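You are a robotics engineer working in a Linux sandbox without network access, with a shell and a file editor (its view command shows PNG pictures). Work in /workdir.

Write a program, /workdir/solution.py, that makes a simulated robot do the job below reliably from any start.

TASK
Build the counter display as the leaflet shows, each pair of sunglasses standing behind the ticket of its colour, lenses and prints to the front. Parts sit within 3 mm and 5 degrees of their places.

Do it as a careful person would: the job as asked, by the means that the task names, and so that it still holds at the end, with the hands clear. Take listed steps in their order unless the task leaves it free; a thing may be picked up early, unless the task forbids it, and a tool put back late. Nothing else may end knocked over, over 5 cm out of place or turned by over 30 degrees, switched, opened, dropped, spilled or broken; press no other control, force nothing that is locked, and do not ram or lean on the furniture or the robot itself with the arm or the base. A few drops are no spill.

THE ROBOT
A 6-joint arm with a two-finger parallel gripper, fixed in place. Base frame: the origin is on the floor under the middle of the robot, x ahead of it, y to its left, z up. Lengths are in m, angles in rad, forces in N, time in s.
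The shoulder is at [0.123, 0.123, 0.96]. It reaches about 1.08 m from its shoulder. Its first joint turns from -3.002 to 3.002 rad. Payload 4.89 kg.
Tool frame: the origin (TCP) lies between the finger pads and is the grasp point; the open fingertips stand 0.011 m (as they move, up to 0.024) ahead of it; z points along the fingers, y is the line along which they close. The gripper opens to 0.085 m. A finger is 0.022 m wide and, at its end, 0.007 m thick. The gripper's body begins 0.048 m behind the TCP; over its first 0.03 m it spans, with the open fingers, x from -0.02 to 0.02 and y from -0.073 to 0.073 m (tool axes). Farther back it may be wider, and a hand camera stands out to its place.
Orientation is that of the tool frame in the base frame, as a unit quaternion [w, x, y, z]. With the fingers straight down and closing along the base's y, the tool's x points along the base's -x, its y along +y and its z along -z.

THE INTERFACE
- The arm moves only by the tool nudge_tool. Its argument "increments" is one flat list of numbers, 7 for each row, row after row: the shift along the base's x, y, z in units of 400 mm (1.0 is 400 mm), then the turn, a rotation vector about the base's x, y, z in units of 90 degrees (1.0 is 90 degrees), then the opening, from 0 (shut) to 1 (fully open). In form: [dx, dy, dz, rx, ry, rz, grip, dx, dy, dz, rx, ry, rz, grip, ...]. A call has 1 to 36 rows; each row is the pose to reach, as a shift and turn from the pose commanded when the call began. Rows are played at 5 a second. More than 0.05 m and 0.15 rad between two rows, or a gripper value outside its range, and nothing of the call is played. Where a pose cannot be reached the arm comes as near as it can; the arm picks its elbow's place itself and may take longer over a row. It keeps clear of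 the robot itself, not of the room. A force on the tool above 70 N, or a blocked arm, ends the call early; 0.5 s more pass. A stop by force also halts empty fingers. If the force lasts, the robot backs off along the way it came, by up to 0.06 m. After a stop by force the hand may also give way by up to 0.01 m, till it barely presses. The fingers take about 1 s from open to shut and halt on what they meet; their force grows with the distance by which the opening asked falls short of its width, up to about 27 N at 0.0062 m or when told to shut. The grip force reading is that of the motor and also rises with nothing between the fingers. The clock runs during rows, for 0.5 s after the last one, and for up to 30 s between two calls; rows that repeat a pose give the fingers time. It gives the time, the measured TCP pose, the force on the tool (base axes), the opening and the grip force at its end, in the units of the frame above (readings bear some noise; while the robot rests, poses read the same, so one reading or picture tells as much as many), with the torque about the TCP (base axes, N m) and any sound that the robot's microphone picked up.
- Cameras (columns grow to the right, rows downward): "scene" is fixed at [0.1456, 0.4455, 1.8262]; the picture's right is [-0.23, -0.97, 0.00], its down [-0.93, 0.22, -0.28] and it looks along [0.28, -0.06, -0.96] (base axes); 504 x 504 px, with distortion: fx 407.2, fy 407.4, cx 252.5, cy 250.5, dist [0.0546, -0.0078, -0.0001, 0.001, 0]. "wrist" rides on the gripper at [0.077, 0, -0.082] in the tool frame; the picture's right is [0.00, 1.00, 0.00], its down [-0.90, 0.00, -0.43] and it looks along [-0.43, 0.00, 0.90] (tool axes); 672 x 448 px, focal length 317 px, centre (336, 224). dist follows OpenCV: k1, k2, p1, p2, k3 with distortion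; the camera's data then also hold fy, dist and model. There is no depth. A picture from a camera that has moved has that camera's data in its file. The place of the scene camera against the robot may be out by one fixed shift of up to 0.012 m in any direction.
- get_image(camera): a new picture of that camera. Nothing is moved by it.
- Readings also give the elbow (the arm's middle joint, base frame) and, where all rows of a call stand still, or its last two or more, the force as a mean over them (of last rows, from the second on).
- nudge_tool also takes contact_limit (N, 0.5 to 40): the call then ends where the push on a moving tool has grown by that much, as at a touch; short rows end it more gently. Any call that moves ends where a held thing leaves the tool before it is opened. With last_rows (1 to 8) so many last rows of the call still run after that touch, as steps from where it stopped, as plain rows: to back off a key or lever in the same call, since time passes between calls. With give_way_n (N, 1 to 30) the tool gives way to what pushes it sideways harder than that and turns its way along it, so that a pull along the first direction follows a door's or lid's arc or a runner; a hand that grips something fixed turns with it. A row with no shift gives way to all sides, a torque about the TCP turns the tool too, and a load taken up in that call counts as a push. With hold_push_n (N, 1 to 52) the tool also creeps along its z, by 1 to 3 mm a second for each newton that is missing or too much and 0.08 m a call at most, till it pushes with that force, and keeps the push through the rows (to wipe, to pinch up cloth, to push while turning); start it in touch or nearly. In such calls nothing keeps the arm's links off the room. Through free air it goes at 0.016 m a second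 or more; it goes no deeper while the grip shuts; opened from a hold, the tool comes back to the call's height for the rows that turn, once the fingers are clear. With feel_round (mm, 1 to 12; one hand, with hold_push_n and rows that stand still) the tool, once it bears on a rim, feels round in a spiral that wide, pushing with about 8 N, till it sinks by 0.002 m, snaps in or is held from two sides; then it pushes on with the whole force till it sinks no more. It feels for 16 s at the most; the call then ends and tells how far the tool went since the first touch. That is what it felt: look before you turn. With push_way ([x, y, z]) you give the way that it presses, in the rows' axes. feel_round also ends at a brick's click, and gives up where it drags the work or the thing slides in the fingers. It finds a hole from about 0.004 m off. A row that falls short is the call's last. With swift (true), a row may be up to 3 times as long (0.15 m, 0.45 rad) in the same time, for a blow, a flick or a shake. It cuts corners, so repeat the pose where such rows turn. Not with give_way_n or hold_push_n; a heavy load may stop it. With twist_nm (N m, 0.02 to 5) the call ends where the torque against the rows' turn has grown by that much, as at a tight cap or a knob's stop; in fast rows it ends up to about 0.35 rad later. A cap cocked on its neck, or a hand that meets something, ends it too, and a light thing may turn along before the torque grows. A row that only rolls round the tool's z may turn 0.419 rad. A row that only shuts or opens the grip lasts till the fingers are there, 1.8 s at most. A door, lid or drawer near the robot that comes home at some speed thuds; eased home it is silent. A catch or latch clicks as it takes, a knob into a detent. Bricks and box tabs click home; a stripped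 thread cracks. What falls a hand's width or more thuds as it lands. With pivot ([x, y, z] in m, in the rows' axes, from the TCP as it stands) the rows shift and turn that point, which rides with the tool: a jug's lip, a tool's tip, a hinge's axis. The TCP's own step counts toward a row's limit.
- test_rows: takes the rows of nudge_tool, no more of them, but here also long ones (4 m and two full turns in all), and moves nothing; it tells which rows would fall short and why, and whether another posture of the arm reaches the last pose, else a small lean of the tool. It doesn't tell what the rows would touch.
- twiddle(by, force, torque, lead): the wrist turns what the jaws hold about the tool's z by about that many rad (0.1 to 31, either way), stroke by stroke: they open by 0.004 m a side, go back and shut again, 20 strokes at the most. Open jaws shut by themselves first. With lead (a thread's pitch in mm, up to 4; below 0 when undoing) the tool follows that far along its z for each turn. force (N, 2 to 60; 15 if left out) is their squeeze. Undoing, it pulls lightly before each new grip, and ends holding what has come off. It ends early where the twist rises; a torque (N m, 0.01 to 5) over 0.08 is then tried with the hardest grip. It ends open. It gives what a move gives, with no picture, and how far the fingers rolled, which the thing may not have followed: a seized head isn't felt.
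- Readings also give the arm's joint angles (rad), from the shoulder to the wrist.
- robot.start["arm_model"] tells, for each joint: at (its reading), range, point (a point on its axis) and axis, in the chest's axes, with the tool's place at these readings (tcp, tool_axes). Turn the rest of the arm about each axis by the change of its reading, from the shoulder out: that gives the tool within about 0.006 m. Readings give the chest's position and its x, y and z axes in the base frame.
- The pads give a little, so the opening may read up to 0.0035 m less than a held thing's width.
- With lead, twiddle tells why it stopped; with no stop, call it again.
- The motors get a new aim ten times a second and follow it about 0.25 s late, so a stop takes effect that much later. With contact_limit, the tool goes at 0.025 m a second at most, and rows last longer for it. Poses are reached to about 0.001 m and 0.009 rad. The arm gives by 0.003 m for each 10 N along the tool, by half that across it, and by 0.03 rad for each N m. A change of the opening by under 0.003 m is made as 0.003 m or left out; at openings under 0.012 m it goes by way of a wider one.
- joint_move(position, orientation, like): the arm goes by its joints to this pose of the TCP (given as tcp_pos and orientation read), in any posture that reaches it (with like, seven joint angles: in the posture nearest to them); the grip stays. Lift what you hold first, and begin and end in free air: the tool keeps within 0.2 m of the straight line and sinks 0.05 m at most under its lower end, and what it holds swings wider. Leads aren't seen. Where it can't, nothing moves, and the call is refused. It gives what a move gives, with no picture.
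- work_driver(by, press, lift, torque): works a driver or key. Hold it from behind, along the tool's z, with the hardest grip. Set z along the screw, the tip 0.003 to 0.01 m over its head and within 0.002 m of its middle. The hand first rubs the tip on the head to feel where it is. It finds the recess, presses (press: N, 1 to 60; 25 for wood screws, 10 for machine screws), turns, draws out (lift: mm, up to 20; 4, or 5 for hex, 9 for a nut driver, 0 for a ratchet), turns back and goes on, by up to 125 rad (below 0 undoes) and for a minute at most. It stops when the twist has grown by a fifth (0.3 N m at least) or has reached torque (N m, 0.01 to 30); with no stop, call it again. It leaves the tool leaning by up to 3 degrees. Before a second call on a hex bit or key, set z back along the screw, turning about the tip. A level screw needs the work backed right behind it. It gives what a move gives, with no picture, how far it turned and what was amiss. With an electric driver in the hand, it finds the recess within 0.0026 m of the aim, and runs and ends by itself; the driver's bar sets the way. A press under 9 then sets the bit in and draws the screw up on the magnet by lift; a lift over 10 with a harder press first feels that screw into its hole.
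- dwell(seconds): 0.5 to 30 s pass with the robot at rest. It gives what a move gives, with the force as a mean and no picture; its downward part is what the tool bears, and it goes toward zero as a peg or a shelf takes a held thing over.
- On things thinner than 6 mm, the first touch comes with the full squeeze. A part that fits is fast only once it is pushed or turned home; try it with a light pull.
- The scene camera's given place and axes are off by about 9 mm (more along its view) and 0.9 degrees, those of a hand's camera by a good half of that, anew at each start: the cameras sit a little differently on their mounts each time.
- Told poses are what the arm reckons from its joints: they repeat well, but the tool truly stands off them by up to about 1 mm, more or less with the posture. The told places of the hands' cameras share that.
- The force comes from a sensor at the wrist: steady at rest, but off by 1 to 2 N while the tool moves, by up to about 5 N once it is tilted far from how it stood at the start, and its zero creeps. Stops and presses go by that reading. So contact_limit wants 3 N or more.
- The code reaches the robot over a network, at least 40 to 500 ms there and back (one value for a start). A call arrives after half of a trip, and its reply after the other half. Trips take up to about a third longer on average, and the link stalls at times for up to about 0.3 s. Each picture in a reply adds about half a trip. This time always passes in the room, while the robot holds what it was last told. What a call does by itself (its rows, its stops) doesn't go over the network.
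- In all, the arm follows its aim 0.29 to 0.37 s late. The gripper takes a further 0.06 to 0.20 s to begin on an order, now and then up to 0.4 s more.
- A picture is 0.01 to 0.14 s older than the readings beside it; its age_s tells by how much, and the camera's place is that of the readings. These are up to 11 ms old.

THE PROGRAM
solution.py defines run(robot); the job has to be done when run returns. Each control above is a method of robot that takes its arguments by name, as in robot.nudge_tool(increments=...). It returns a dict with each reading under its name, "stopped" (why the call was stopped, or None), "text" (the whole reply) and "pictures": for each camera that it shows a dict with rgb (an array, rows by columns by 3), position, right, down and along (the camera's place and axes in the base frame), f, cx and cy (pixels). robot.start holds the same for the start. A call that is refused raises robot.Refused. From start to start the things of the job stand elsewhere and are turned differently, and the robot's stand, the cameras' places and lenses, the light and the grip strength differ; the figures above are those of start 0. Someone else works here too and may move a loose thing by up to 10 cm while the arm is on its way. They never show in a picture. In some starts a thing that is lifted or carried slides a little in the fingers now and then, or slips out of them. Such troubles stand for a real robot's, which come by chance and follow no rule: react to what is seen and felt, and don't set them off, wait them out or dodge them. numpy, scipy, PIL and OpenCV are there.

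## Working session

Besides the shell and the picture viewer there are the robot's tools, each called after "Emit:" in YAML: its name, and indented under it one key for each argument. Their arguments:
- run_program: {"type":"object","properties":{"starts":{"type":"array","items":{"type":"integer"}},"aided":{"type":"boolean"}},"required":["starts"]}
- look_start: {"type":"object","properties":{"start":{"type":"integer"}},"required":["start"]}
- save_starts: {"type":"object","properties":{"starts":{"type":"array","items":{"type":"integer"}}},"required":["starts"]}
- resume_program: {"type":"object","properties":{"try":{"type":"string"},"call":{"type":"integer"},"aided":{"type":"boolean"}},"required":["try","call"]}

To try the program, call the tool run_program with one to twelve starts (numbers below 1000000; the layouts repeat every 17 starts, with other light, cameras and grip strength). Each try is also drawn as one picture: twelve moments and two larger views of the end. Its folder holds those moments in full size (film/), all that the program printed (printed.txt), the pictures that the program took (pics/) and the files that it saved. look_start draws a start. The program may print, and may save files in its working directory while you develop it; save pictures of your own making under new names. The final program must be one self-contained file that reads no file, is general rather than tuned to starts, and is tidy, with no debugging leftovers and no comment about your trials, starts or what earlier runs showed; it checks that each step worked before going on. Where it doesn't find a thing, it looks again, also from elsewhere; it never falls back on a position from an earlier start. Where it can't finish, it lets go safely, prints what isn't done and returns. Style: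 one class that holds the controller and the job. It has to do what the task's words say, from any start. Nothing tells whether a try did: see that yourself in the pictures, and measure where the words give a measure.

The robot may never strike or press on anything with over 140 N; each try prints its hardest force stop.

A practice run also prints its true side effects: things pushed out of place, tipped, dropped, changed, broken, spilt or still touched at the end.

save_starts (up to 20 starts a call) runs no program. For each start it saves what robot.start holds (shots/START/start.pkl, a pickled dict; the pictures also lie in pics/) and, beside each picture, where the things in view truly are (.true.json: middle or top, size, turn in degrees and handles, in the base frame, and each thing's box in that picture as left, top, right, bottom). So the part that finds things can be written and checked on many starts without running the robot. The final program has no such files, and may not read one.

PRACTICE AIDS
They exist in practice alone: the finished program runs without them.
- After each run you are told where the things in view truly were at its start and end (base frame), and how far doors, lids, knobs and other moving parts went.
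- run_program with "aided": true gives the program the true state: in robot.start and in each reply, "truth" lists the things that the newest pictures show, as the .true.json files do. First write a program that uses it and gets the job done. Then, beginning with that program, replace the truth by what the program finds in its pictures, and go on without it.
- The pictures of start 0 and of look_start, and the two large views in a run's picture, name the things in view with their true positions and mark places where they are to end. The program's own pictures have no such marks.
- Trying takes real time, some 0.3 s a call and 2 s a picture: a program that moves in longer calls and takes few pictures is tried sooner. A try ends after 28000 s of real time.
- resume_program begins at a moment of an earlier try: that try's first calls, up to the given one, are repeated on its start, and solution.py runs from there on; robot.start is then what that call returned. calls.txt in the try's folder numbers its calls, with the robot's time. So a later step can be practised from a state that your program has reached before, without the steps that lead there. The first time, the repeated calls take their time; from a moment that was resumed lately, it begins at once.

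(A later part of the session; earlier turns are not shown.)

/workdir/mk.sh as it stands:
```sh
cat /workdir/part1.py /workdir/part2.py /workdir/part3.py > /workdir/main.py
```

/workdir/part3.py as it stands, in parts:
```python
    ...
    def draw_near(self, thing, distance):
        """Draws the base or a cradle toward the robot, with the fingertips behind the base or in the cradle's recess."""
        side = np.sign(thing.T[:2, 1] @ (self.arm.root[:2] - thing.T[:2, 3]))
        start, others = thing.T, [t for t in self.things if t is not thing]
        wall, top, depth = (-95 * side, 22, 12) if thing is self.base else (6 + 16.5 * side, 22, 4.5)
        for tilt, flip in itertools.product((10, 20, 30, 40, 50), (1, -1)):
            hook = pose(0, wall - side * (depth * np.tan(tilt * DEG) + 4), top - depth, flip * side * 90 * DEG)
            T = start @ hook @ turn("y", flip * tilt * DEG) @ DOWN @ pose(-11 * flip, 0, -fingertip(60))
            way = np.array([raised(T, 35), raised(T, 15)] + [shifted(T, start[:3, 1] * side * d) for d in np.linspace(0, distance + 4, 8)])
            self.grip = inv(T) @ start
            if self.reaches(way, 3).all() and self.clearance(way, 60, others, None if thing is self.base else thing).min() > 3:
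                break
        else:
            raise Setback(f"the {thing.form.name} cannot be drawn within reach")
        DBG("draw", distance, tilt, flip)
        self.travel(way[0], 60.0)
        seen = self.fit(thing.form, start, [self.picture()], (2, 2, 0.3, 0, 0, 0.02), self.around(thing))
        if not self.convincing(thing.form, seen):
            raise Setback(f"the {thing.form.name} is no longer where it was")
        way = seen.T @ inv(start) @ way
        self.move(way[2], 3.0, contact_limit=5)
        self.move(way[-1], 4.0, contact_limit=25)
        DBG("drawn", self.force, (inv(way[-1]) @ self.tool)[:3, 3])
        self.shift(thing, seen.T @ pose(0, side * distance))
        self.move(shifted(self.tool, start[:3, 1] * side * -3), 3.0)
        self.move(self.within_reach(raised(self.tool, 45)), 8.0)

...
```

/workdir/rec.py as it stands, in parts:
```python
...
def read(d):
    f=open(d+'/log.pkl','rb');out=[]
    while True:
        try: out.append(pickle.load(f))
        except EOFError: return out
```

```bash
cd /workdir && cat wrapper.py dbg.py rec.py viz.py truth.py p1.py
```

```text
import sys,os; sys.path.insert(0,'/workdir')
import main,dbg
from rec import Rec
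def run(robot):
    robot=Rec(robot); dbg.DBG.start(robot)
    if os.path.exists('/workdir/resume.txt'):
        c=main.DisplayBuilder.__new__(main.DisplayBuilder)
        vars(c).update(dbg.load('/workdir/'+open('/workdir/resume.txt').read().strip()));c.robot=robot
        c.take_reading(robot.dwell(seconds=0.5));c.build()
    else: main.run(robot)
import numpy as np,pickle,time,io
def forms():
    import main
    return {f.name:f for f in vars(main).values() if isinstance(f,main.Record) and hasattr(f,'P')}
def dump(obj,path):
    F={id(f):n for n,f in forms().items()}
    p=pickle.Pickler(open(path,'wb'));p.persistent_id=lambda o:F.get(id(o));p.dump(obj)
def load(path):
    F=forms();u=pickle.Unpickler(open(path,'rb'));u.persistent_load=lambda n:F[n];return u.load()
class D:
    f=None;robot=None;fits=None;echo=False
    def start(s,robot): s.f=open('dbg.txt','w');s.robot=robot;s.fits=open('fits.pkl','wb');s.t=time.time()
    def fmt(s,x):
        if isinstance(x,np.ndarray): return '['+' '.join(s.fmt(v) for v in x)+']'
        if isinstance(x,(list,tuple)): return '('+' '.join(s.fmt(v) for v in x)+')'
        if isinstance(x,(float,np.floating)): return ('%.2f'%x if abs(x)<10 else '%.1f'%x)
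        return str(x)
    def __call__(s,*a):
        t='#%d '%(s.robot.n if s.robot else 0)+' '.join(s.fmt(x) for x in a)
        if s.f: s.f.write(t+'\n');s.f.flush()
        if s.echo: print(t)
    def move(s,c,goal,options):
        r=c.reading
        snd=[l[:90] for l in r['text'].split('\n') if 'reach' in l or 'sound' in l or 'heard' in l]
        if r['stopped'] or snd: s('  move',str(r['stopped'])[:60],c.tool[:3,3]-goal[:3,3],'gap',c.gap,'F',c.force,snd)
    def view(s,c,v): v.n=s.robot.n if s.robot else 0
    def state(s,c):
        if s.f:
            dump({k:v for k,v in vars(c).items() if k not in('robot','reading')},'state%d.pkl'%s.robot.n);pickle.dump(dict(cast=c.cast),open('state.pkl','wb'))
    def fit(s,c,form,res,views,others):
        if s.fits: pickle.dump(dict(n=s.robot.n,form=form.name,T=res.T,good=res.good,count=res.count,eye=c.eye,views=[v.n for v in views],others=[(o.form.name,o.T) for o in others],mouth=form if form.name=='mouth' else None),s.fits);s.fits.flush()
DBG=D()
import pickle,sys
class Rec:
    def __init__(s,robot): s._r=robot; s.start=robot.start; s.Refused=robot.Refused; s.f=open('log.pkl','wb'); pickle.dump(('start',{},robot.start),s.f); s.n=0
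    def __getattr__(s,name):
        def call(**kw):
            r=getattr(s._r,name)(**kw); s.n+=1; pickle.dump((name,kw,r),s.f); s.f.flush(); return r
        return call
def read(d):
    f=open(d+'/log.pkl','rb');out=[]
    while True:
        try: out.append(pickle.load(f))
        except EOFError: return out
import sys,pickle,glob,numpy as np,cv2
import main,rec
from main import *
from dev import stack
np.set_printoptions(suppress=True,precision=2,linewidth=200)
FORMS={f.name:f for f in vars(main).values() if isinstance(f,Record) and hasattr(f,'P')}
class R: pass
def rundir(s): return s if '/' in str(s) else sorted(glob.glob('runs/*_start%s'%s))[-1]
def load(s,want=None):
    d=rundir(s);L=rec.read(d);r=R();r.start=L[0][2];c=DisplayBuilder(r);V={}
    for n,(name,kw,res) in enumerate(L[1:],1):
        if name=='get_image':
            if want is None or n in want:
                cam=kw['camera'];V[n]=c.make_view(res['pictures'][cam],cam=='wrist');V[n].n=n
        elif 'tcp_pos' in res: c.take_reading(res)
    F=[];f=open(d+'/fits.pkl','rb')
    try:
        while True: F.append(pickle.load(f))
    except EOFError: pass
    c.eye=F[-1]['eye'];c.table=740.
    try: c.cast=pickle.load(open(d+'/state.pkl','rb'))['cast']
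    except Exception: pass
    return c,V,F,L
def overlay(c,v,items,s=2,crop=None):
    im=cv2.resize(np.clip(v.rgb[...,::-1]*min(2,215/np.percentile(v.rgb,97)),0,255).astype(np.uint8),None,fx=s,fy=s,interpolation=cv2.INTER_CUBIC);U=[np.zeros((0,2))]
    for k,(m,T,others) in enumerate(items):
        uv=c.visible(v,m,T,others)[1]
        U.append(uv)
        for p in uv: cv2.circle(im,tuple(np.clip(np.round(((p+.5)*s-.5)*16),-99999,99999).astype(int)),12,[(0,0,255),(0,255,0),(255,0,255),(255,255,0)][k%4],-1,cv2.LINE_AA,4)
    U=np.vstack(U)
    if crop is not None and len(U):
        a=(np.maximum(U.min(0)-crop,0)*s).astype(int);b=((U.max(0)+crop)*s).astype(int);im=im[a[1]:b[1],a[0]:b[0]]
    im=np.ascontiguousarray(im[::-1,::-1]);cv2.putText(im,str(v.n),(3,14),0,.5,(0,255,255));return im
def items(F,n,only=None):
    return [(f.get('mouth') or FORMS[f['form']],f['T'],[Record(form=FORMS[a],T=T) for a,T in f['others']]) for f in F if f['n']==n and f['views'][-1]==n and (only is None or only in f['form'])]
if __name__=='__main__':
    # viz.py start scale percol n n n ...   (n:form crops to that form; n: draws nothing)
    s,per=float(sys.argv[2]),int(sys.argv[3]);specs=[a.split(':') for a in sys.argv[4:]]
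    c,V,F,L=load(sys.argv[1],{int(a[0]) for a in specs})
    ims=[overlay(c,V[int(a[0])],items(F,int(a[0]),(a[1] or '-') if len(a)>1 else None),s,25 if len(a)>1 else None) for a in specs]
    stack([ims[i:i+per] for i in range(0,len(ims),per)],'v/a.png')
import json,glob,numpy as np
from main import *
def truth(s):
    out=[]
    for f in sorted(glob.glob('shots/%d/pics/*.true.json'%(s%17))):
        for t in json.load(open(f))['things']:
            c=np.array(t['centre'])*1000
            if any(n==t['name'] and np.linalg.norm(T[:2,3]-c[:2])<3 for n,T in out): continue
            out.append((t['name'],pose(c[0],c[1],t['foot_top_z'][0]*1000,t['yaw']*DEG)))
    return out
import rec
def truth_run(d):
    out=[]
    for name,kw,res in rec.read(d):
        tr=res.get('truth') or []
        if isinstance(tr,dict): tr=tr.get('things',[])
        for t in tr:
            c=np.array(t['centre'])*1000
            if any(n==t['name'] and np.linalg.norm(T[:2,3]-c[:2])<4 for n,T,_ in out): continue
            out.append((t['name'],pose(c[0],c[1],t['foot_top_z'][0]*1000,t['yaw']*DEG),t))
    return out
# placement feasibility: cost of best grasp per seat, with a part right under the base's front
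from viz import *
import dbg,time
c,V,F,L=load('runs/007_start23',{4})
from truth import truth
for lay in (6,1,2,4,11,5):
    B=[T for n,T in truth(lay) if 'base' in n][0]
    c.base=thing_at(BASE,B);c.things=[c.base];c.seats=[];c.fixtures=[solids(B,np.array([block(2000,800,-50,-6)]))]
    c.list_seats(dict(zip([(x, y) for y in (-56, 16) for x in (-85, 85)],COLOURS)));out=[]
    for seat in c.seats:
        part=thing_at(seat.form,pose(450,-50,740,yaw_of(B)),seat.colour);t=time.time()
        g=c.plan_grasp(part,seat)
        out.append('%s %s'%(seat.form.name[:4],g and '%.0f/x%.0f/t%.0f'%(g.cost,apply(g.G,(0,0,fingertip(g.width)-9))[0],np.degrees(np.arccos(-g.G[2,2])))))
        part.T=B@seat.at;part.on=c.base;seat.part=part;c.things.append(part)
    print(lay,round(c.radius(B)),out)
```

```bash
cd /workdir && sed -n 230,266p part3.py; sed -i 's/pose(-11 \* flip, 0, -fingertip(60))/pose(11 * flip, 0, -fingertip(60))/' part3.py && sh mk.sh && time python3 p1.py; ls resume.txt; cat solution.py
```

```text
        raise Setback(f"the {part.form.name} was not found")

    def read_front(self, part):
        """Turns a part's own frame so that its print is on the front."""
        heading = yaw_of(part.T) + np.sign(part.T[:2, 1] @ (part.T[:2, 3] - self.arm.root[:2])) * np.pi / 2
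        view = self.look(apply(part.T, (0, 0, 15)), 190, heading - np.pi / 2, 0.0, 38 * DEG)
        printed, front = self.lettered(part, view)
        if printed != front:
            part.T = part.T @ pose(yaw=np.pi)
            if part.on:
                part.slot = part.slot @ pose(yaw=np.pi)

    # ------------------------------------------------------------ handling

    @staticmethod
    def grasps(form):
        """Each way to hold a part: its cost, the tool's pose in the part's frame, and the width between the jaws."""
        found = []
        for rank, (yaw, x, y, z, past) in enumerate(form.grips):
            width = form.size[0 if yaw else 1] - 2 * abs(y)
            for tilt, flip in itertools.product(range(-56, 57, 8), (0, 180)):
                G = (pose(x, y, z, (yaw + flip) * DEG) @ turn("y", tilt * DEG) @ DOWN @ pose(z=past - fingertip(width)))
                if gaps(*solids(G, hand_boxes(width)[6:]), *solids(np.eye(4), form.boxes)).min() > 0.5:
                    found.append((abs(tilt) / 8 + (tilt / 30) ** 2 + abs(x) / 8 + 0.6 * (rank % 2) + yaw / 180, G, width))
        return sorted(found, key=lambda grasp: grasp[0])

    def approach_cost(self, T, gap, part, supports, lift):
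        """What it costs to come down onto the tool pose T and rise from it; infinite where that can't be done."""
        ends = np.array([T, raised(T, lift)])
        if not self.reaches(ends).all():
            return np.inf
        way = self.within_reach([raised(T, dz) for dz in (0, 8, 20, 35, 50, 70, 90, 120)])
        room = self.clearance(way, gap, [t for t in self.things if t is not part and t not in supports]).min()
        if supports:
            boxes = [np.concatenate(p) for p in zip(*(solids(t.T, t.form.boxes) for t in supports))]
            room = min(room, gaps(*solids(T, hand_boxes(gap)), *boxes).min() + 4)
        spare = self.posture(ends).spare.min()
6 724 ['upri 1/x0/t0', 'upri 1/x0/t0', 'mirr 2/x0/t0', 'head 4/x0/t0', 'tall 4/x0/t8', 'tall 4/x0/t8', 'shor 5/x0/t0', 'shor 5/x0/t0', 'crad 6/x0/t0', 'crad 6/x0/t0', 'crad 11/x-40/t8', 'crad 11/x40/t8', 'tick 4/x0/t0', 'tick 4/x0/t0', 'tick 6/x0/t0', 'tick 6/x0/t0', 'sung 17/x-25/t24', 'sung 17/x-25/t24', 'sung 13/x-25/t24', 'sung 13/x25/t24']
1 809 ['upri 3/x0/t0', 'upri 3/x0/t0', 'mirr None', 'head 5/x0/t0', 'tall 4/x0/t8', 'tall 4/x0/t8', 'shor 5/x0/t0', 'shor 5/x0/t0', 'crad 5/x0/t0', 'crad 5/x0/t0', 'crad 10/x-40/t8', 'crad 10/x40/t8', 'tick 4/x0/t0', 'tick 4/x0/t0', 'tick 6/x0/t0', 'tick 6/x0/t0', 'sung 17/x-25/t24', 'sung 17/x-25/t24', 'sung 13/x-25/t24', 'sung 13/x25/t24']
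2 825 ['upri 4/x0/t8', 'upri 4/x0/t8', 'mirr None', 'head None', 'tall 4/x0/t8', 'tall 4/x0/t8', 'shor 5/x0/t0', 'shor 5/x0/t0', 'crad 5/x0/t0', 'crad 5/x0/t0', 'crad 10/x-40/t8', 'crad 10/x40/t8', 'tick 4/x0/t0', 'tick 4/x0/t0', 'tick 6/x0/t0', 'tick 6/x0/t0', 'sung 17/x-25/t24', 'sung 17/x-25/t24', 'sung 13/x-25/t24', 'sung 13/x25/t24']
4 813 ['upri 3/x0/t0', 'upri 4/x0/t0', 'mirr None', 'head 6/x0/t0', 'tall 4/x0/t8', 'tall 4/x0/t8', 'shor 5/x0/t0', 'shor 5/x0/t0', 'crad 5/x0/t0', 'crad 5/x0/t0', 'crad 10/x-40/t8', 'crad 10/x40/t8', 'tick 4/x0/t0', 'tick 4/x0/t0', 'tick 6/x0/t0', 'tick 6/x0/t0', 'sung 17/x-25/t24', 'sung 17/x-25/t24', 'sung 13/x-25/t24', 'sung 13/x25/t24']
11 811 ['upri 1/x0/t0', 'upri 1/x0/t0', 'mirr 2/x0/t0', 'head 3/x0/t0', 'tall 19/x0/t56', 'tall 19/x0/t56', 'shor 5/x0/t0', 'shor 5/x0/t0', 'crad 5/x0/t0', 'crad 5/x0/t0', 'crad 10/x-40/t8', 'crad 10/x40/t8', 'tick 5/x0/t0', 'tick 6/x0/t0', 'tick 6/x0/t0', 'tick 6/x0/t0', 'sung 17/x-25/t24', 'sung 17/x-25/t24', 'sung 13/x-25/t24', 'sung 13/x25/t24']
5 738 ['upri 1/x0/t0', 'upri 1/x0/t0', 'mirr 2/x0/t0', 'head 5/x0/t0', 'tall 4/x0/t8', 'tall 4/x0/t8', 'shor 6/x0/t0', 'shor 6/x0/t0', 'crad 7/x0/t0', 'crad 7/x0/t0', 'crad 13/x-40/t8', 'crad 13/x40/t8', 'tick 5/x0/t0', 'tick 5/x0/t0', 'tick 7/x0/t0', 'tick 7/x0/t0', 'sung 18/x-25/t24', 'sung 18/x-25/t24', 'sung 14/x-25/t24', 'sung 13/x25/t24']
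import sys,os; sys.path.insert(0,'/workdir')
import main,dbg
from rec import Rec
def run(robot):
    robot=Rec(robot); dbg.DBG.start(robot)
    if os.path.exists('/workdir/resume.txt'):
        c=main.DisplayBuilder.__new__(main.DisplayBuilder)
        vars(c).update(dbg.load('/workdir/'+open('/workdir/resume.txt').read().strip()));c.robot=robot
        c.take_reading(robot.dwell(seconds=0.5));c.build()
    else: main.run(robot)
real	0m39.817s
user	0m39.706s
sys	0m0.141s
ls: cannot access 'resume.txt': No such file or directory
```

Emit:
run_program:
  starts: [36,40]
  aided: true

```text
start 36: the program ran to its end; ended at 202 s after 97 calls; force stops 0; side effects: none; picture: runs/010_start36/film.png
truly, at the start (base frame, m): display base middle [0.573, 0.646, 0.751], turned -40.0 degrees; short post middle [0.87, 0.245, 0.763], turned -169.0 degrees; display cradle middle [0.149, 0.735, 0.751], turned -44.0 degrees; blue ticket middle [0.396, 0.455, 0.757], turned -38.0 degrees; blue sunglasses middle [0.737, 0.419, 0.764], turned -48.0 degrees; short post middle [0.823, 0.164, 0.763], turned -64.0 degrees; display cradle middle [0.26, 0.738, 0.751], turned -38.0 degrees; yellow ticket middle [0.348, 0.491, 0.757], turned -38.0 degrees; yellow sunglasses middle [0.824, 0.503, 0.764], turned -51.0 degrees; tall post middle [0.768, 0.272, 0.794], turned -44.0 degrees; display cradle middle [0.33, 0.826, 0.751], turned -63.0 degrees; pink ticket middle [0.301, 0.528, 0.757], turned -38.0 degrees; pink sunglasses middle [0.577, 0.272, 0.764], turned -75.0 degrees; tall post middle [0.803, 0.308, 0.794], turned -44.0 degrees; display cradle middle [0.428, 0.945, 0.751], turned 35.0 degrees; green ticket middle [0.443, 0.418, 0.757], turned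 -38.0 degrees
truly, at the end (base frame, m): display base middle [0.551, 0.62, 0.751], turned -40.0 degrees; short post middle [0.87, 0.245, 0.763], turned -169.0 degrees; display cradle middle [0.149, 0.735, 0.751], turned -44.0 degrees; blue ticket middle [0.396, 0.455, 0.757], turned -38.0 degrees; blue sunglasses middle [0.737, 0.419, 0.764], turned -48.0 degrees; short post middle [0.823, 0.164, 0.763], turned -64.0 degrees; display cradle middle [0.26, 0.738, 0.751], turned -38.0 degrees; yellow ticket middle [0.348, 0.491, 0.757], turned -38.0 degrees; yellow sunglasses middle [0.824, 0.503, 0.764], turned -51.0 degrees; tall post middle [0.768, 0.272, 0.794], turned -44.0 degrees; display cradle middle [0.33, 0.826, 0.751], turned -63.0 degrees; pink ticket middle [0.301, 0.528, 0.757], turned -38.0 degrees; pink sunglasses middle [0.577, 0.272, 0.764], turned -75.0 degrees; tall post middle [0.803, 0.308, 0.794], turned -44.0 degrees; display cradle middle [0.428, 0.945, 0.751], turned 35.0 degrees; green ticket middle [0.443, 0.418, 0.757], turned -38.0 degrees
Not done: no grasp was found for the mirror

start 40: the program ran to its end; ended at 136 s after 63 calls; force stops 0; side effects: none; picture: runs/010_start40/film.png
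truly, at the start (base frame, m): display base middle [0.561, 0.522, 0.751], turned -45.0 degrees; short post middle [0.647, 0.3, 0.763], turned -81.0 degrees; display cradle middle [0.217, 0.601, 0.751], turned 127.0 degrees; blue ticket middle [0.462, 0.322, 0.757], turned -50.0 degrees; blue sunglasses middle [0.779, 0.277, 0.764], turned -53.0 degrees; short post middle [0.683, 0.121, 0.763], turned -121.0 degrees; display cradle middle [0.281, 0.664, 0.751], turned -44.0 degrees; yellow ticket middle [0.424, 0.369, 0.757], turned -50.0 degrees; yellow sunglasses middle [0.828, 0.355, 0.764], turned -51.0 degrees; tall post middle [0.835, 0.144, 0.794], turned -40.0 degrees; display cradle middle [0.36, 0.717, 0.751], turned -51.0 degrees; pink ticket middle [0.385, 0.415, 0.757], turned -50.0 degrees; pink sunglasses middle [0.608, 0.19, 0.764], turned 98.0 degrees; tall post middle [0.867, 0.182, 0.794], turned -40.0 degrees; display cradle middle [0.556, 0.862, 0.751], turned -162.0 degrees; green ticket middle [0.501, 0.276, 0.757], turned -50.0 degrees
truly, at the end (base frame, m): display base middle [0.561, 0.522, 0.751], turned -45.0 degrees; short post middle [0.647, 0.3, 0.763], turned -81.0 degrees; display cradle middle [0.217, 0.601, 0.751], turned 127.0 degrees; blue ticket middle [0.462, 0.322, 0.757], turned -50.0 degrees; blue sunglasses middle [0.779, 0.277, 0.764], turned -53.0 degrees; short post middle [0.683, 0.121, 0.763], turned -121.0 degrees; display cradle middle [0.281, 0.664, 0.751], turned -44.0 degrees; yellow ticket middle [0.424, 0.369, 0.757], turned -50.0 degrees; yellow sunglasses middle [0.828, 0.355, 0.764], turned -51.0 degrees; tall post middle [0.835, 0.144, 0.794], turned -40.0 degrees; display cradle middle [0.36, 0.717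, 0.751], turned -51.0 degrees; pink ticket middle [0.385, 0.415, 0.757], turned -50.0 degrees; pink sunglasses middle [0.608, 0.19, 0.764], turned 98.0 degrees; tall post middle [0.867, 0.182, 0.794], turned -40.0 degrees; display cradle middle [0.556, 0.862, 0.751], turned -162.0 degrees; green ticket middle [0.501, 0.276, 0.757], turned -50.0 degrees
Not done: not found: upright
```

```bash
cd /workdir && cat runs/010_start36/dbg.txt; echo; cat runs/010_start40/dbg.txt
```

```text
#1 travel None 0 42.0 [60.0 60.0]
#3 travel None 0 42.0 [60.0 60.0]
#5 travel None 0 33.5 [60.0 51.5]
#7 travel None 0 27.0 [51.6 45.0]
#9 travel None 0 19.7 [44.8 37.7]
#11 travel None 0 7.44 [37.7 60.0]
#14 travel None 0 8.59 [60.0 28.6]
#17 travel None 0 42.0 [60.0 60.0]
#19 travel None 0 28.4 [60.0 54.5]
#21 plan (blue yellow pink green) [[-0.07 0.10] [0.06 -0.14] [0.12 0.07] [-0.11 -0.04]]
#21 travel 0 0 36.8 [54.8 60.0]
#23 travel None 0 42.0 [60.0 60.0]
#25 travel None 0 42.0 [60.0 60.0]
#27 travel None 0 42.0 [60.0 60.0]
#29 travel None 0 42.0 [60.0 60.0]
#31 travel None 0 42.0 [60.0 60.0]
#33 travel None 0 42.0 [60.0 60.0]
#35 stock ((base None [0.00 -0.00]) (post rack None [395.0 -128.0]) (ticket rack None [-37.0 -262.0]) (mirror stand None [-427.0 42.0]) (header None [-85.0 -178.0]) (cradle None [-377.0 -212.0]) (cradle None [-301.0 -24.0]) (cradle None [-296.0 -137.0]) (cradle None [-305.0 130.0]) (tall post None [393.0 -152.0]) (tall post None [396.0 -104.0]) (upright None [397.0 -52.0]) (upright None [401.0 -4.00]) (ticket pink [-127.0 -268.0]) (ticket yellow [-67.0 -266.0]) (ticket blue [-7.00 -261.0]) (ticket green [53.0 -258.0]) (mirror None [-426.0 42.0]) (sunglasses pink [250.0 -279.0]) (sunglasses yellow [283.0 59.0]) (sunglasses blue [274.0 -63.0]) (sunglasses green [275.0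 -151.0]) (short post None [488.0 -106.0]) (short post None [506.0 -198.0]))
#35 spare -26.2
#35 draw 35.8 10 -1
#35 travel None 0 14.3 [60.0 32.3]
#39 drawn [3.10 3.20 2.40] [-1.81 0.22 -2.08]
#41 travel None 0 26.4 [41.7 60.0]
#43 spare 5.79
#43 ===== upright None [-75.0 74.0 6.00]
#43 travel None 0 42.0 [60.0 60.0]
#45 grasp upright (3.51 [0.00 0.00 158.3] 0.00 42.0)
#45 travel None 0 15.6 [60.0 33.6]
#47 pregrasp 0.66 205 [-0.20 -0.04 -0.02] [0.04 0.31 0.31]
#50 gripped 19.9 20.0 [0.20 -0.20 0.40] [-0.14 -0.09 0.03]
#52 held upright 0.79 214 [0.21 0.24 -1.57] [0.02 -0.64 0.02] wide 0.41 0.43 0.73 [4.34 0.15 7.61] -2.77
#52 travel 30 0 1.50 [31.2 9.40]
#55 held upright 0.74 214 [0.22 0.07 -0.07] [0.01 0.57 0.01] wide 0.37 0.43 0.78 [1.27 -0.04 8.97] -0.70
#55 base 0.86 429 [0.48 0.31 0.10] -0.00
#55 mouth 0.00 0 [0.00 0.00 0.00] 0.00
#57 held upright 0.44 428 [0.50 0.02 -0.16] [0.01 -0.21 0.01] wide 0.29 0.33 0.44 [2.40 -0.07 6.68] -1.77
#59   move stopped in row 3: the force on the tool changed by as much a [-0.02 0.30 -2.75] gap 19.9 F [-0.10 0.20 1.10] ()
#60   move stopped in row 9: the force on the tool changed by as much a [0.18 0.50 20.6] gap 19.9 F [0.00 -0.40 1.20] ()
#60 insert (0 0) 14.6 [0.00 -0.40 1.20] [-1.17 0.23 14.6]
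#62 travel 30 0 1.50 [9.00 9.40]
#64 held upright 0.40 220 [0.46 0.59 -0.42] [-0.45 1.00 0.01] wide 0.25 0.37 0.49 [-8.64 -0.03 6.78] 12.1
#64 base 0.82 416 [-0.51 -0.15 0.02] -0.02
#64 mouth 0.00 0 [0.00 -0.00 0.00] 0.00
#66 held upright 0.79 436 [4.70 -0.54 -3.58] [0.26 1.84 -0.05] wide 0.54 0.58 0.81 [2.23 0.14 -2.40] -2.06
#69 insert (0 0) -1.26 [0.40 -0.40 7.00] [-0.58 0.87 -1.23]
#72 placed upright 0.89 242 [0.39 0.92 -0.56] [0.14 -0.18 0.04]
#72 ===== upright None [75.0 74.0 6.00]
#72 travel None 0 10.3 [32.2 60.0]
#74 grasp upright (3.50 [0.00 1.72 158.2] 8.00 42.0)
#74 travel None 0 15.7 [60.0 33.7]
#76 pregrasp 0.94 242 [0.58 -0.39 -0.15] [-0.03 -0.20 -0.14]
#79 gripped 19.9 20.0 [0.30 -0.60 0.70] [-0.52 -0.26 -0.84]
#81 held upright 0.84 220 [-0.34 0.32 -0.01] [-0.15 0.16 0.02] wide 0.57 0.64 0.78 [-6.66 0.10 7.17] 7.03
#81 travel 0 0 1.50 [29.1 9.40]
#83 held upright 0.80 220 [0.11 -0.03 -0.16] [-0.02 -0.08 -0.00] wide 0.51 0.55 0.78 [-2.21 0.02 0.86] 0.90
#83 base 0.81 294 [-0.17 0.04 -0.32] 0.06
#83 mouth 0.00 0 [-0.00 0.00 0.00] 0.00
#85 held upright 0.82 440 [-0.16 0.00 0.12] [-0.01 0.09 -0.02] wide 0.55 0.59 0.81 [-2.02 -0.00 0.72] 0.84
#88   move stopped in row 22: the force on the tool changed by as much  [0.25 0.06 6.59] gap 19.9 F [0.70 -0.10 0.40] ()
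#88 insert (0 0) 0.59 [0.70 -0.10 0.40] [0.44 -0.84 0.60]
#91 placed upright 0.89 247 [-0.05 0.79 -0.25] [0.46 -0.16 0.61]
#91 ===== mirror None [0.00 74.0 22.0]
#91 travel None 0 11.5 [31.6 59.2]
#93 grasp mirror None
#93 SETBACK no grasp was found for the mirror
#93 ===== mirror None [0.00 74.0 22.0]
#93 travel None 0 41.2 [60.0 59.2]
#95 grasp mirror None
#95 SETBACK no grasp was found for the mirror
#95 ===== mirror None [0.00 74.0 22.0]
#95 travel None 0 41.2 [59.6 59.2]
#97 grasp mirror None
#97 SETBACK no grasp was found for the mirror

#1 travel None 0 42.0 [60.0 60.0]
#3 travel None 0 42.0 [60.0 60.0]
#5 travel None 0 32.7 [60.0 50.7]
#7 travel None 0 23.7 [49.7 41.7]
#9 travel None 0 14.2 [41.8 32.2]
#11 travel None 0 3.59 [32.1 60.0]
#14 travel None 0 7.95 [60.0 27.6]
#17 travel None 0 41.8 [60.0 59.8]
#19 travel None 0 10.5 [59.7 28.5]
#21 plan (blue yellow pink green) [[-0.05 0.08] [0.05 -0.10] [0.11 0.06] [-0.10 -0.04]]
#21 travel None 0 7.07 [28.8 60.0]
#23 travel None 0 42.0 [60.0 60.0]
#25 travel None 0 42.0 [60.0 60.0]
#27 travel None 0 42.0 [60.0 60.0]
#29 travel None 0 42.0 [60.0 60.0]
#31 travel None 0 42.0 [60.0 60.0]
#33 travel None 0 42.0 [60.0 60.0]
#35 travel None 0 42.0 [60.0 60.0]
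#37 travel None 0 42.0 [60.0 60.0]
#39 travel None 0 42.0 [60.0 60.0]
#41 travel None 0 42.0 [60.0 60.0]
#43 travel None 0 35.5 [60.0 53.5]
#45 travel None 0 35.5 [53.9 53.5]
#47 travel None 0 35.5 [53.4 53.5]
#49 travel None 0 35.9 [53.5 60.0]
#51 travel None 0 42.0 [60.0 60.0]
#53 travel None 0 42.0 [60.0 60.0]
#55 travel None 0 42.0 [60.0 60.0]
#57 travel None 0 42.0 [60.0 60.0]
#59 travel None 0 42.0 [60.0 60.0]
#61 travel None 0 42.0 [60.0 60.0]
```

View /workdir/runs/010_start36/film.png

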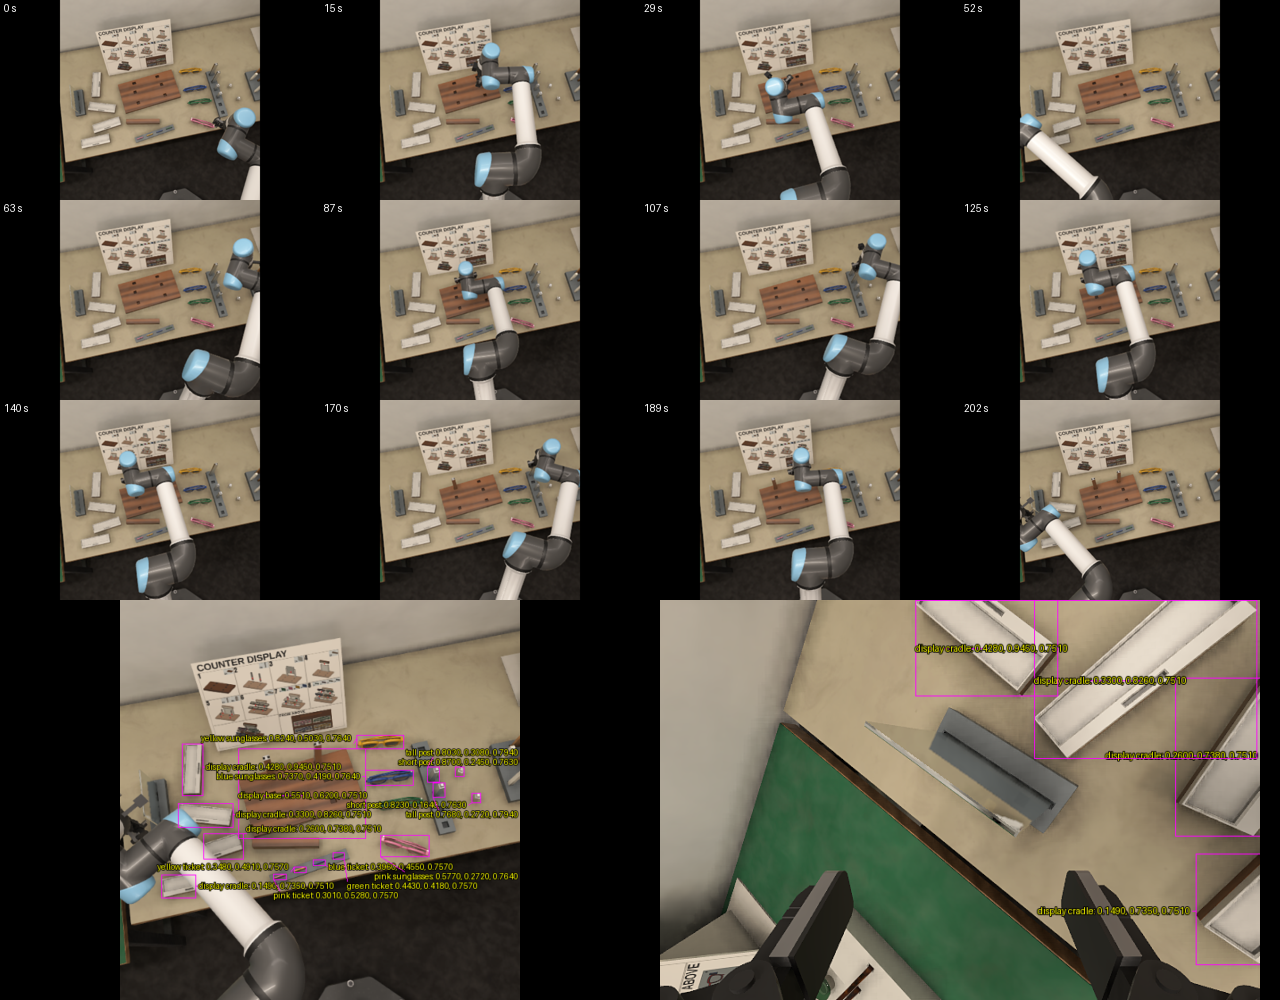

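```bash
cd /workdir && python3 viz.py 36 1 2 52 55 57 64 66 83 && python3 - <<'E'
import rec,numpy as np
L=rec.read('runs/010_start36')
for n in range(50,70):
    name,kw,r=L[n]
    if name=='get_image':
        tr=r.get('truth') or []
        if isinstance(tr,dict): tr=tr['things']
        print(n,[(t['name'],np.round(np.array(t['centre'])*1000,1),t.get('yaw'),t.get('tilt')) for t in tr if 'upright' in t['name']])
    else: print(n,r['time_s'],r['tcp_pos'],r['finger_gap'],r['ft_force'],r['text'][:200].replace('\n','|'))
E
```

```text
50 114.1 [0.8365, 0.3432, 0.9026] 0.0199 [0.2, -0.2, 0.4] time_s: 114.1|tcp_pos: [0.8365, 0.3432, 0.9026]|orientation: [-0.003, 0.919, 0.394, 0.004]|ft_force: [0.2, -0.2, 0.4]|mean force: [0.24, -0.3, 0.18]|torque: [0.05, 0.04, -0.01]|finger_gap: 0.0199|grip
51 116.9 [0.8364, 0.3431, 0.9463] 0.0199 [0.6, 0.1, -1.6] time_s: 116.9|tcp_pos: [0.8364, 0.3431, 0.9463]|orientation: [-0.003, 0.919, 0.394, 0.004]|ft_force: [0.6, 0.1, -1.6]|mean force: [0.3, -0.15, -1.28]|torque: [-0.01, 0.1, -0.01]|finger_gap: 0.0199|gri
52 []
53 125.3 [0.523, 0.7038, 0.9307] 0.0199 [-0.1, -0.5, 10.9] time_s: 125.3|tcp_pos: [0.523, 0.7038, 0.9307]|orientation: [-0.002, -0.424, 0.906, -0.001]|ft_force: [-0.1, -0.5, 10.9]|torque: [-0.03, 0.1, 0.01]|finger_gap: 0.0199|gripper_force: 22.9|joint angles:
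54 126.5 [0.523, 0.7038, 0.9307] 0.0199 [-0.1, -0.8, 10.7] time_s: 126.5|tcp_pos: [0.523, 0.7038, 0.9307]|orientation: [-0.002, -0.424, 0.906, -0.001]|ft_force: [-0.1, -0.8, 10.7]|mean force: [-0.23, -0.62, 10.72]|torque: [0.01, 0.1, 0.01]|finger_gap: 0.0199|
55 []
56 128.7 [0.5412, 0.7254, 0.9275] 0.0199 [1.5, 1.9, 15.1] time_s: 128.7|tcp_pos: [0.5412, 0.7254, 0.9275]|orientation: [0.002, -0.424, 0.906, 0.002]|ft_force: [1.5, 1.9, 15.1]|mean force: [1.27, 1.72, 15.04]|torque: [-0.05, -0.01, -0.02]|finger_gap: 0.0199|g
57 []
58 130.7 [0.5417, 0.7249, 0.9208] 0.0199 [1.4, 2.4, 17.0] time_s: 130.7|tcp_pos: [0.5417, 0.7249, 0.9208]|orientation: [0.001, -0.425, 0.905, 0.001]|ft_force: [1.4, 2.4, 17.0]|mean force: [1.61, 2.5, 16.81]|torque: [0.03, 0.0, -0.01]|finger_gap: 0.0199|gripp
59 132.2 [0.5411, 0.7251, 0.9153] 0.0199 [-0.1, 0.2, 1.1] time_s: 132.2|tcp_pos: [0.5411, 0.7251, 0.9153]|orientation: [-0.004, -0.421, 0.907, 0.001]|ft_force: [-0.1, 0.2, 1.1]|mean force: [1.51, 1.94, 14.68]|torque: [-0.04, 0.0, -0.01]|finger_gap: 0.0199|gr
60 134.6 [0.5413, 0.7253, 0.9151] 0.0199 [0.0, -0.4, 1.2] time_s: 134.6|tcp_pos: [0.5413, 0.7253, 0.9151]|orientation: [-0.003, -0.425, 0.905, 0.002]|ft_force: [0.0, -0.4, 1.2]|torque: [0.17, -0.06, -0.01]|finger_gap: 0.0199|gripper_force: 22.3|joint angles:
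61 136.4 [0.5405, 0.7251, 0.9196] 0.0199 [0.7, -0.2, -1.2] time_s: 136.4|tcp_pos: [0.5405, 0.7251, 0.9196]|orientation: [-0.003, -0.425, 0.905, 0.001]|ft_force: [0.7, -0.2, -1.2]|mean force: [0.25, -0.11, -1.14]|torque: [0.05, 0.08, -0.01]|finger_gap: 0.0199|
62 138.0 [0.5405, 0.7252, 0.9242] 0.0199 [0.2, 0.3, -1.4] time_s: 138.0|tcp_pos: [0.5405, 0.7252, 0.9242]|orientation: [-0.003, -0.425, 0.905, 0.001]|ft_force: [0.2, 0.3, -1.4]|mean force: [0.2, -0.08, -1.42]|torque: [-0.07, 0.0, -0.02]|finger_gap: 0.0199|gr
63 140.2 [0.5234, 0.7032, 0.9249] 0.0199 [0.2, -0.6, -1.0] time_s: 140.2|tcp_pos: [0.5234, 0.7032, 0.9249]|orientation: [0.002, -0.421, 0.907, -0.001]|ft_force: [0.2, -0.6, -1.0]|mean force: [0.34, -0.08, -1.29]|torque: [0.08, 0.03, 0.0]|finger_gap: 0.0199|gr
64 []
65 143.4 [0.5325, 0.7147, 0.9287] 0.0199 [0.6, -0.3, -0.7] time_s: 143.4|tcp_pos: [0.5325, 0.7147, 0.9287]|orientation: [0.103, -0.421, 0.9, 0.044]|ft_force: [0.6, -0.3, -0.7]|mean force: [0.42, -0.25, -0.8]|torque: [0.03, 0.08, 0.01]|finger_gap: 0.0199|gripp
66 []
67 145.9 [0.5358, 0.7189, 0.9208] 0.0199 [0.2, -0.4, -0.9] time_s: 145.9|tcp_pos: [0.5358, 0.7189, 0.9208]|orientation: [0.116, -0.42, 0.898, 0.057]|ft_force: [0.2, -0.4, -0.9]|mean force: [0.32, -0.43, -0.89]|torque: [0.03, 0.04, 0.03]|finger_gap: 0.0199|gri
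68 147.3 [0.5356, 0.7189, 0.9196] 0.0199 [0.3, -0.4, -0.6] time_s: 147.3|tcp_pos: [0.5356, 0.7189, 0.9196]|orientation: [0.116, -0.42, 0.898, 0.057]|ft_force: [0.3, -0.4, -0.6]|mean force: [0.29, -0.37, -0.65]|torque: [0.03, 0.04, 0.04]|finger_gap: 0.0199|gri
69 152.7 [0.5358, 0.7191, 0.9008] 0.0199 [0.4, -0.4, 7.0] time_s: 152.7|tcp_pos: [0.5358, 0.7191, 0.9008]|orientation: [0.117, -0.42, 0.898, 0.058]|ft_force: [0.4, -0.4, 7.0]|torque: [-0.02, 0.16, 0.05]|finger_gap: 0.0199|gripper_force: 22.7|joint angles: [0
```

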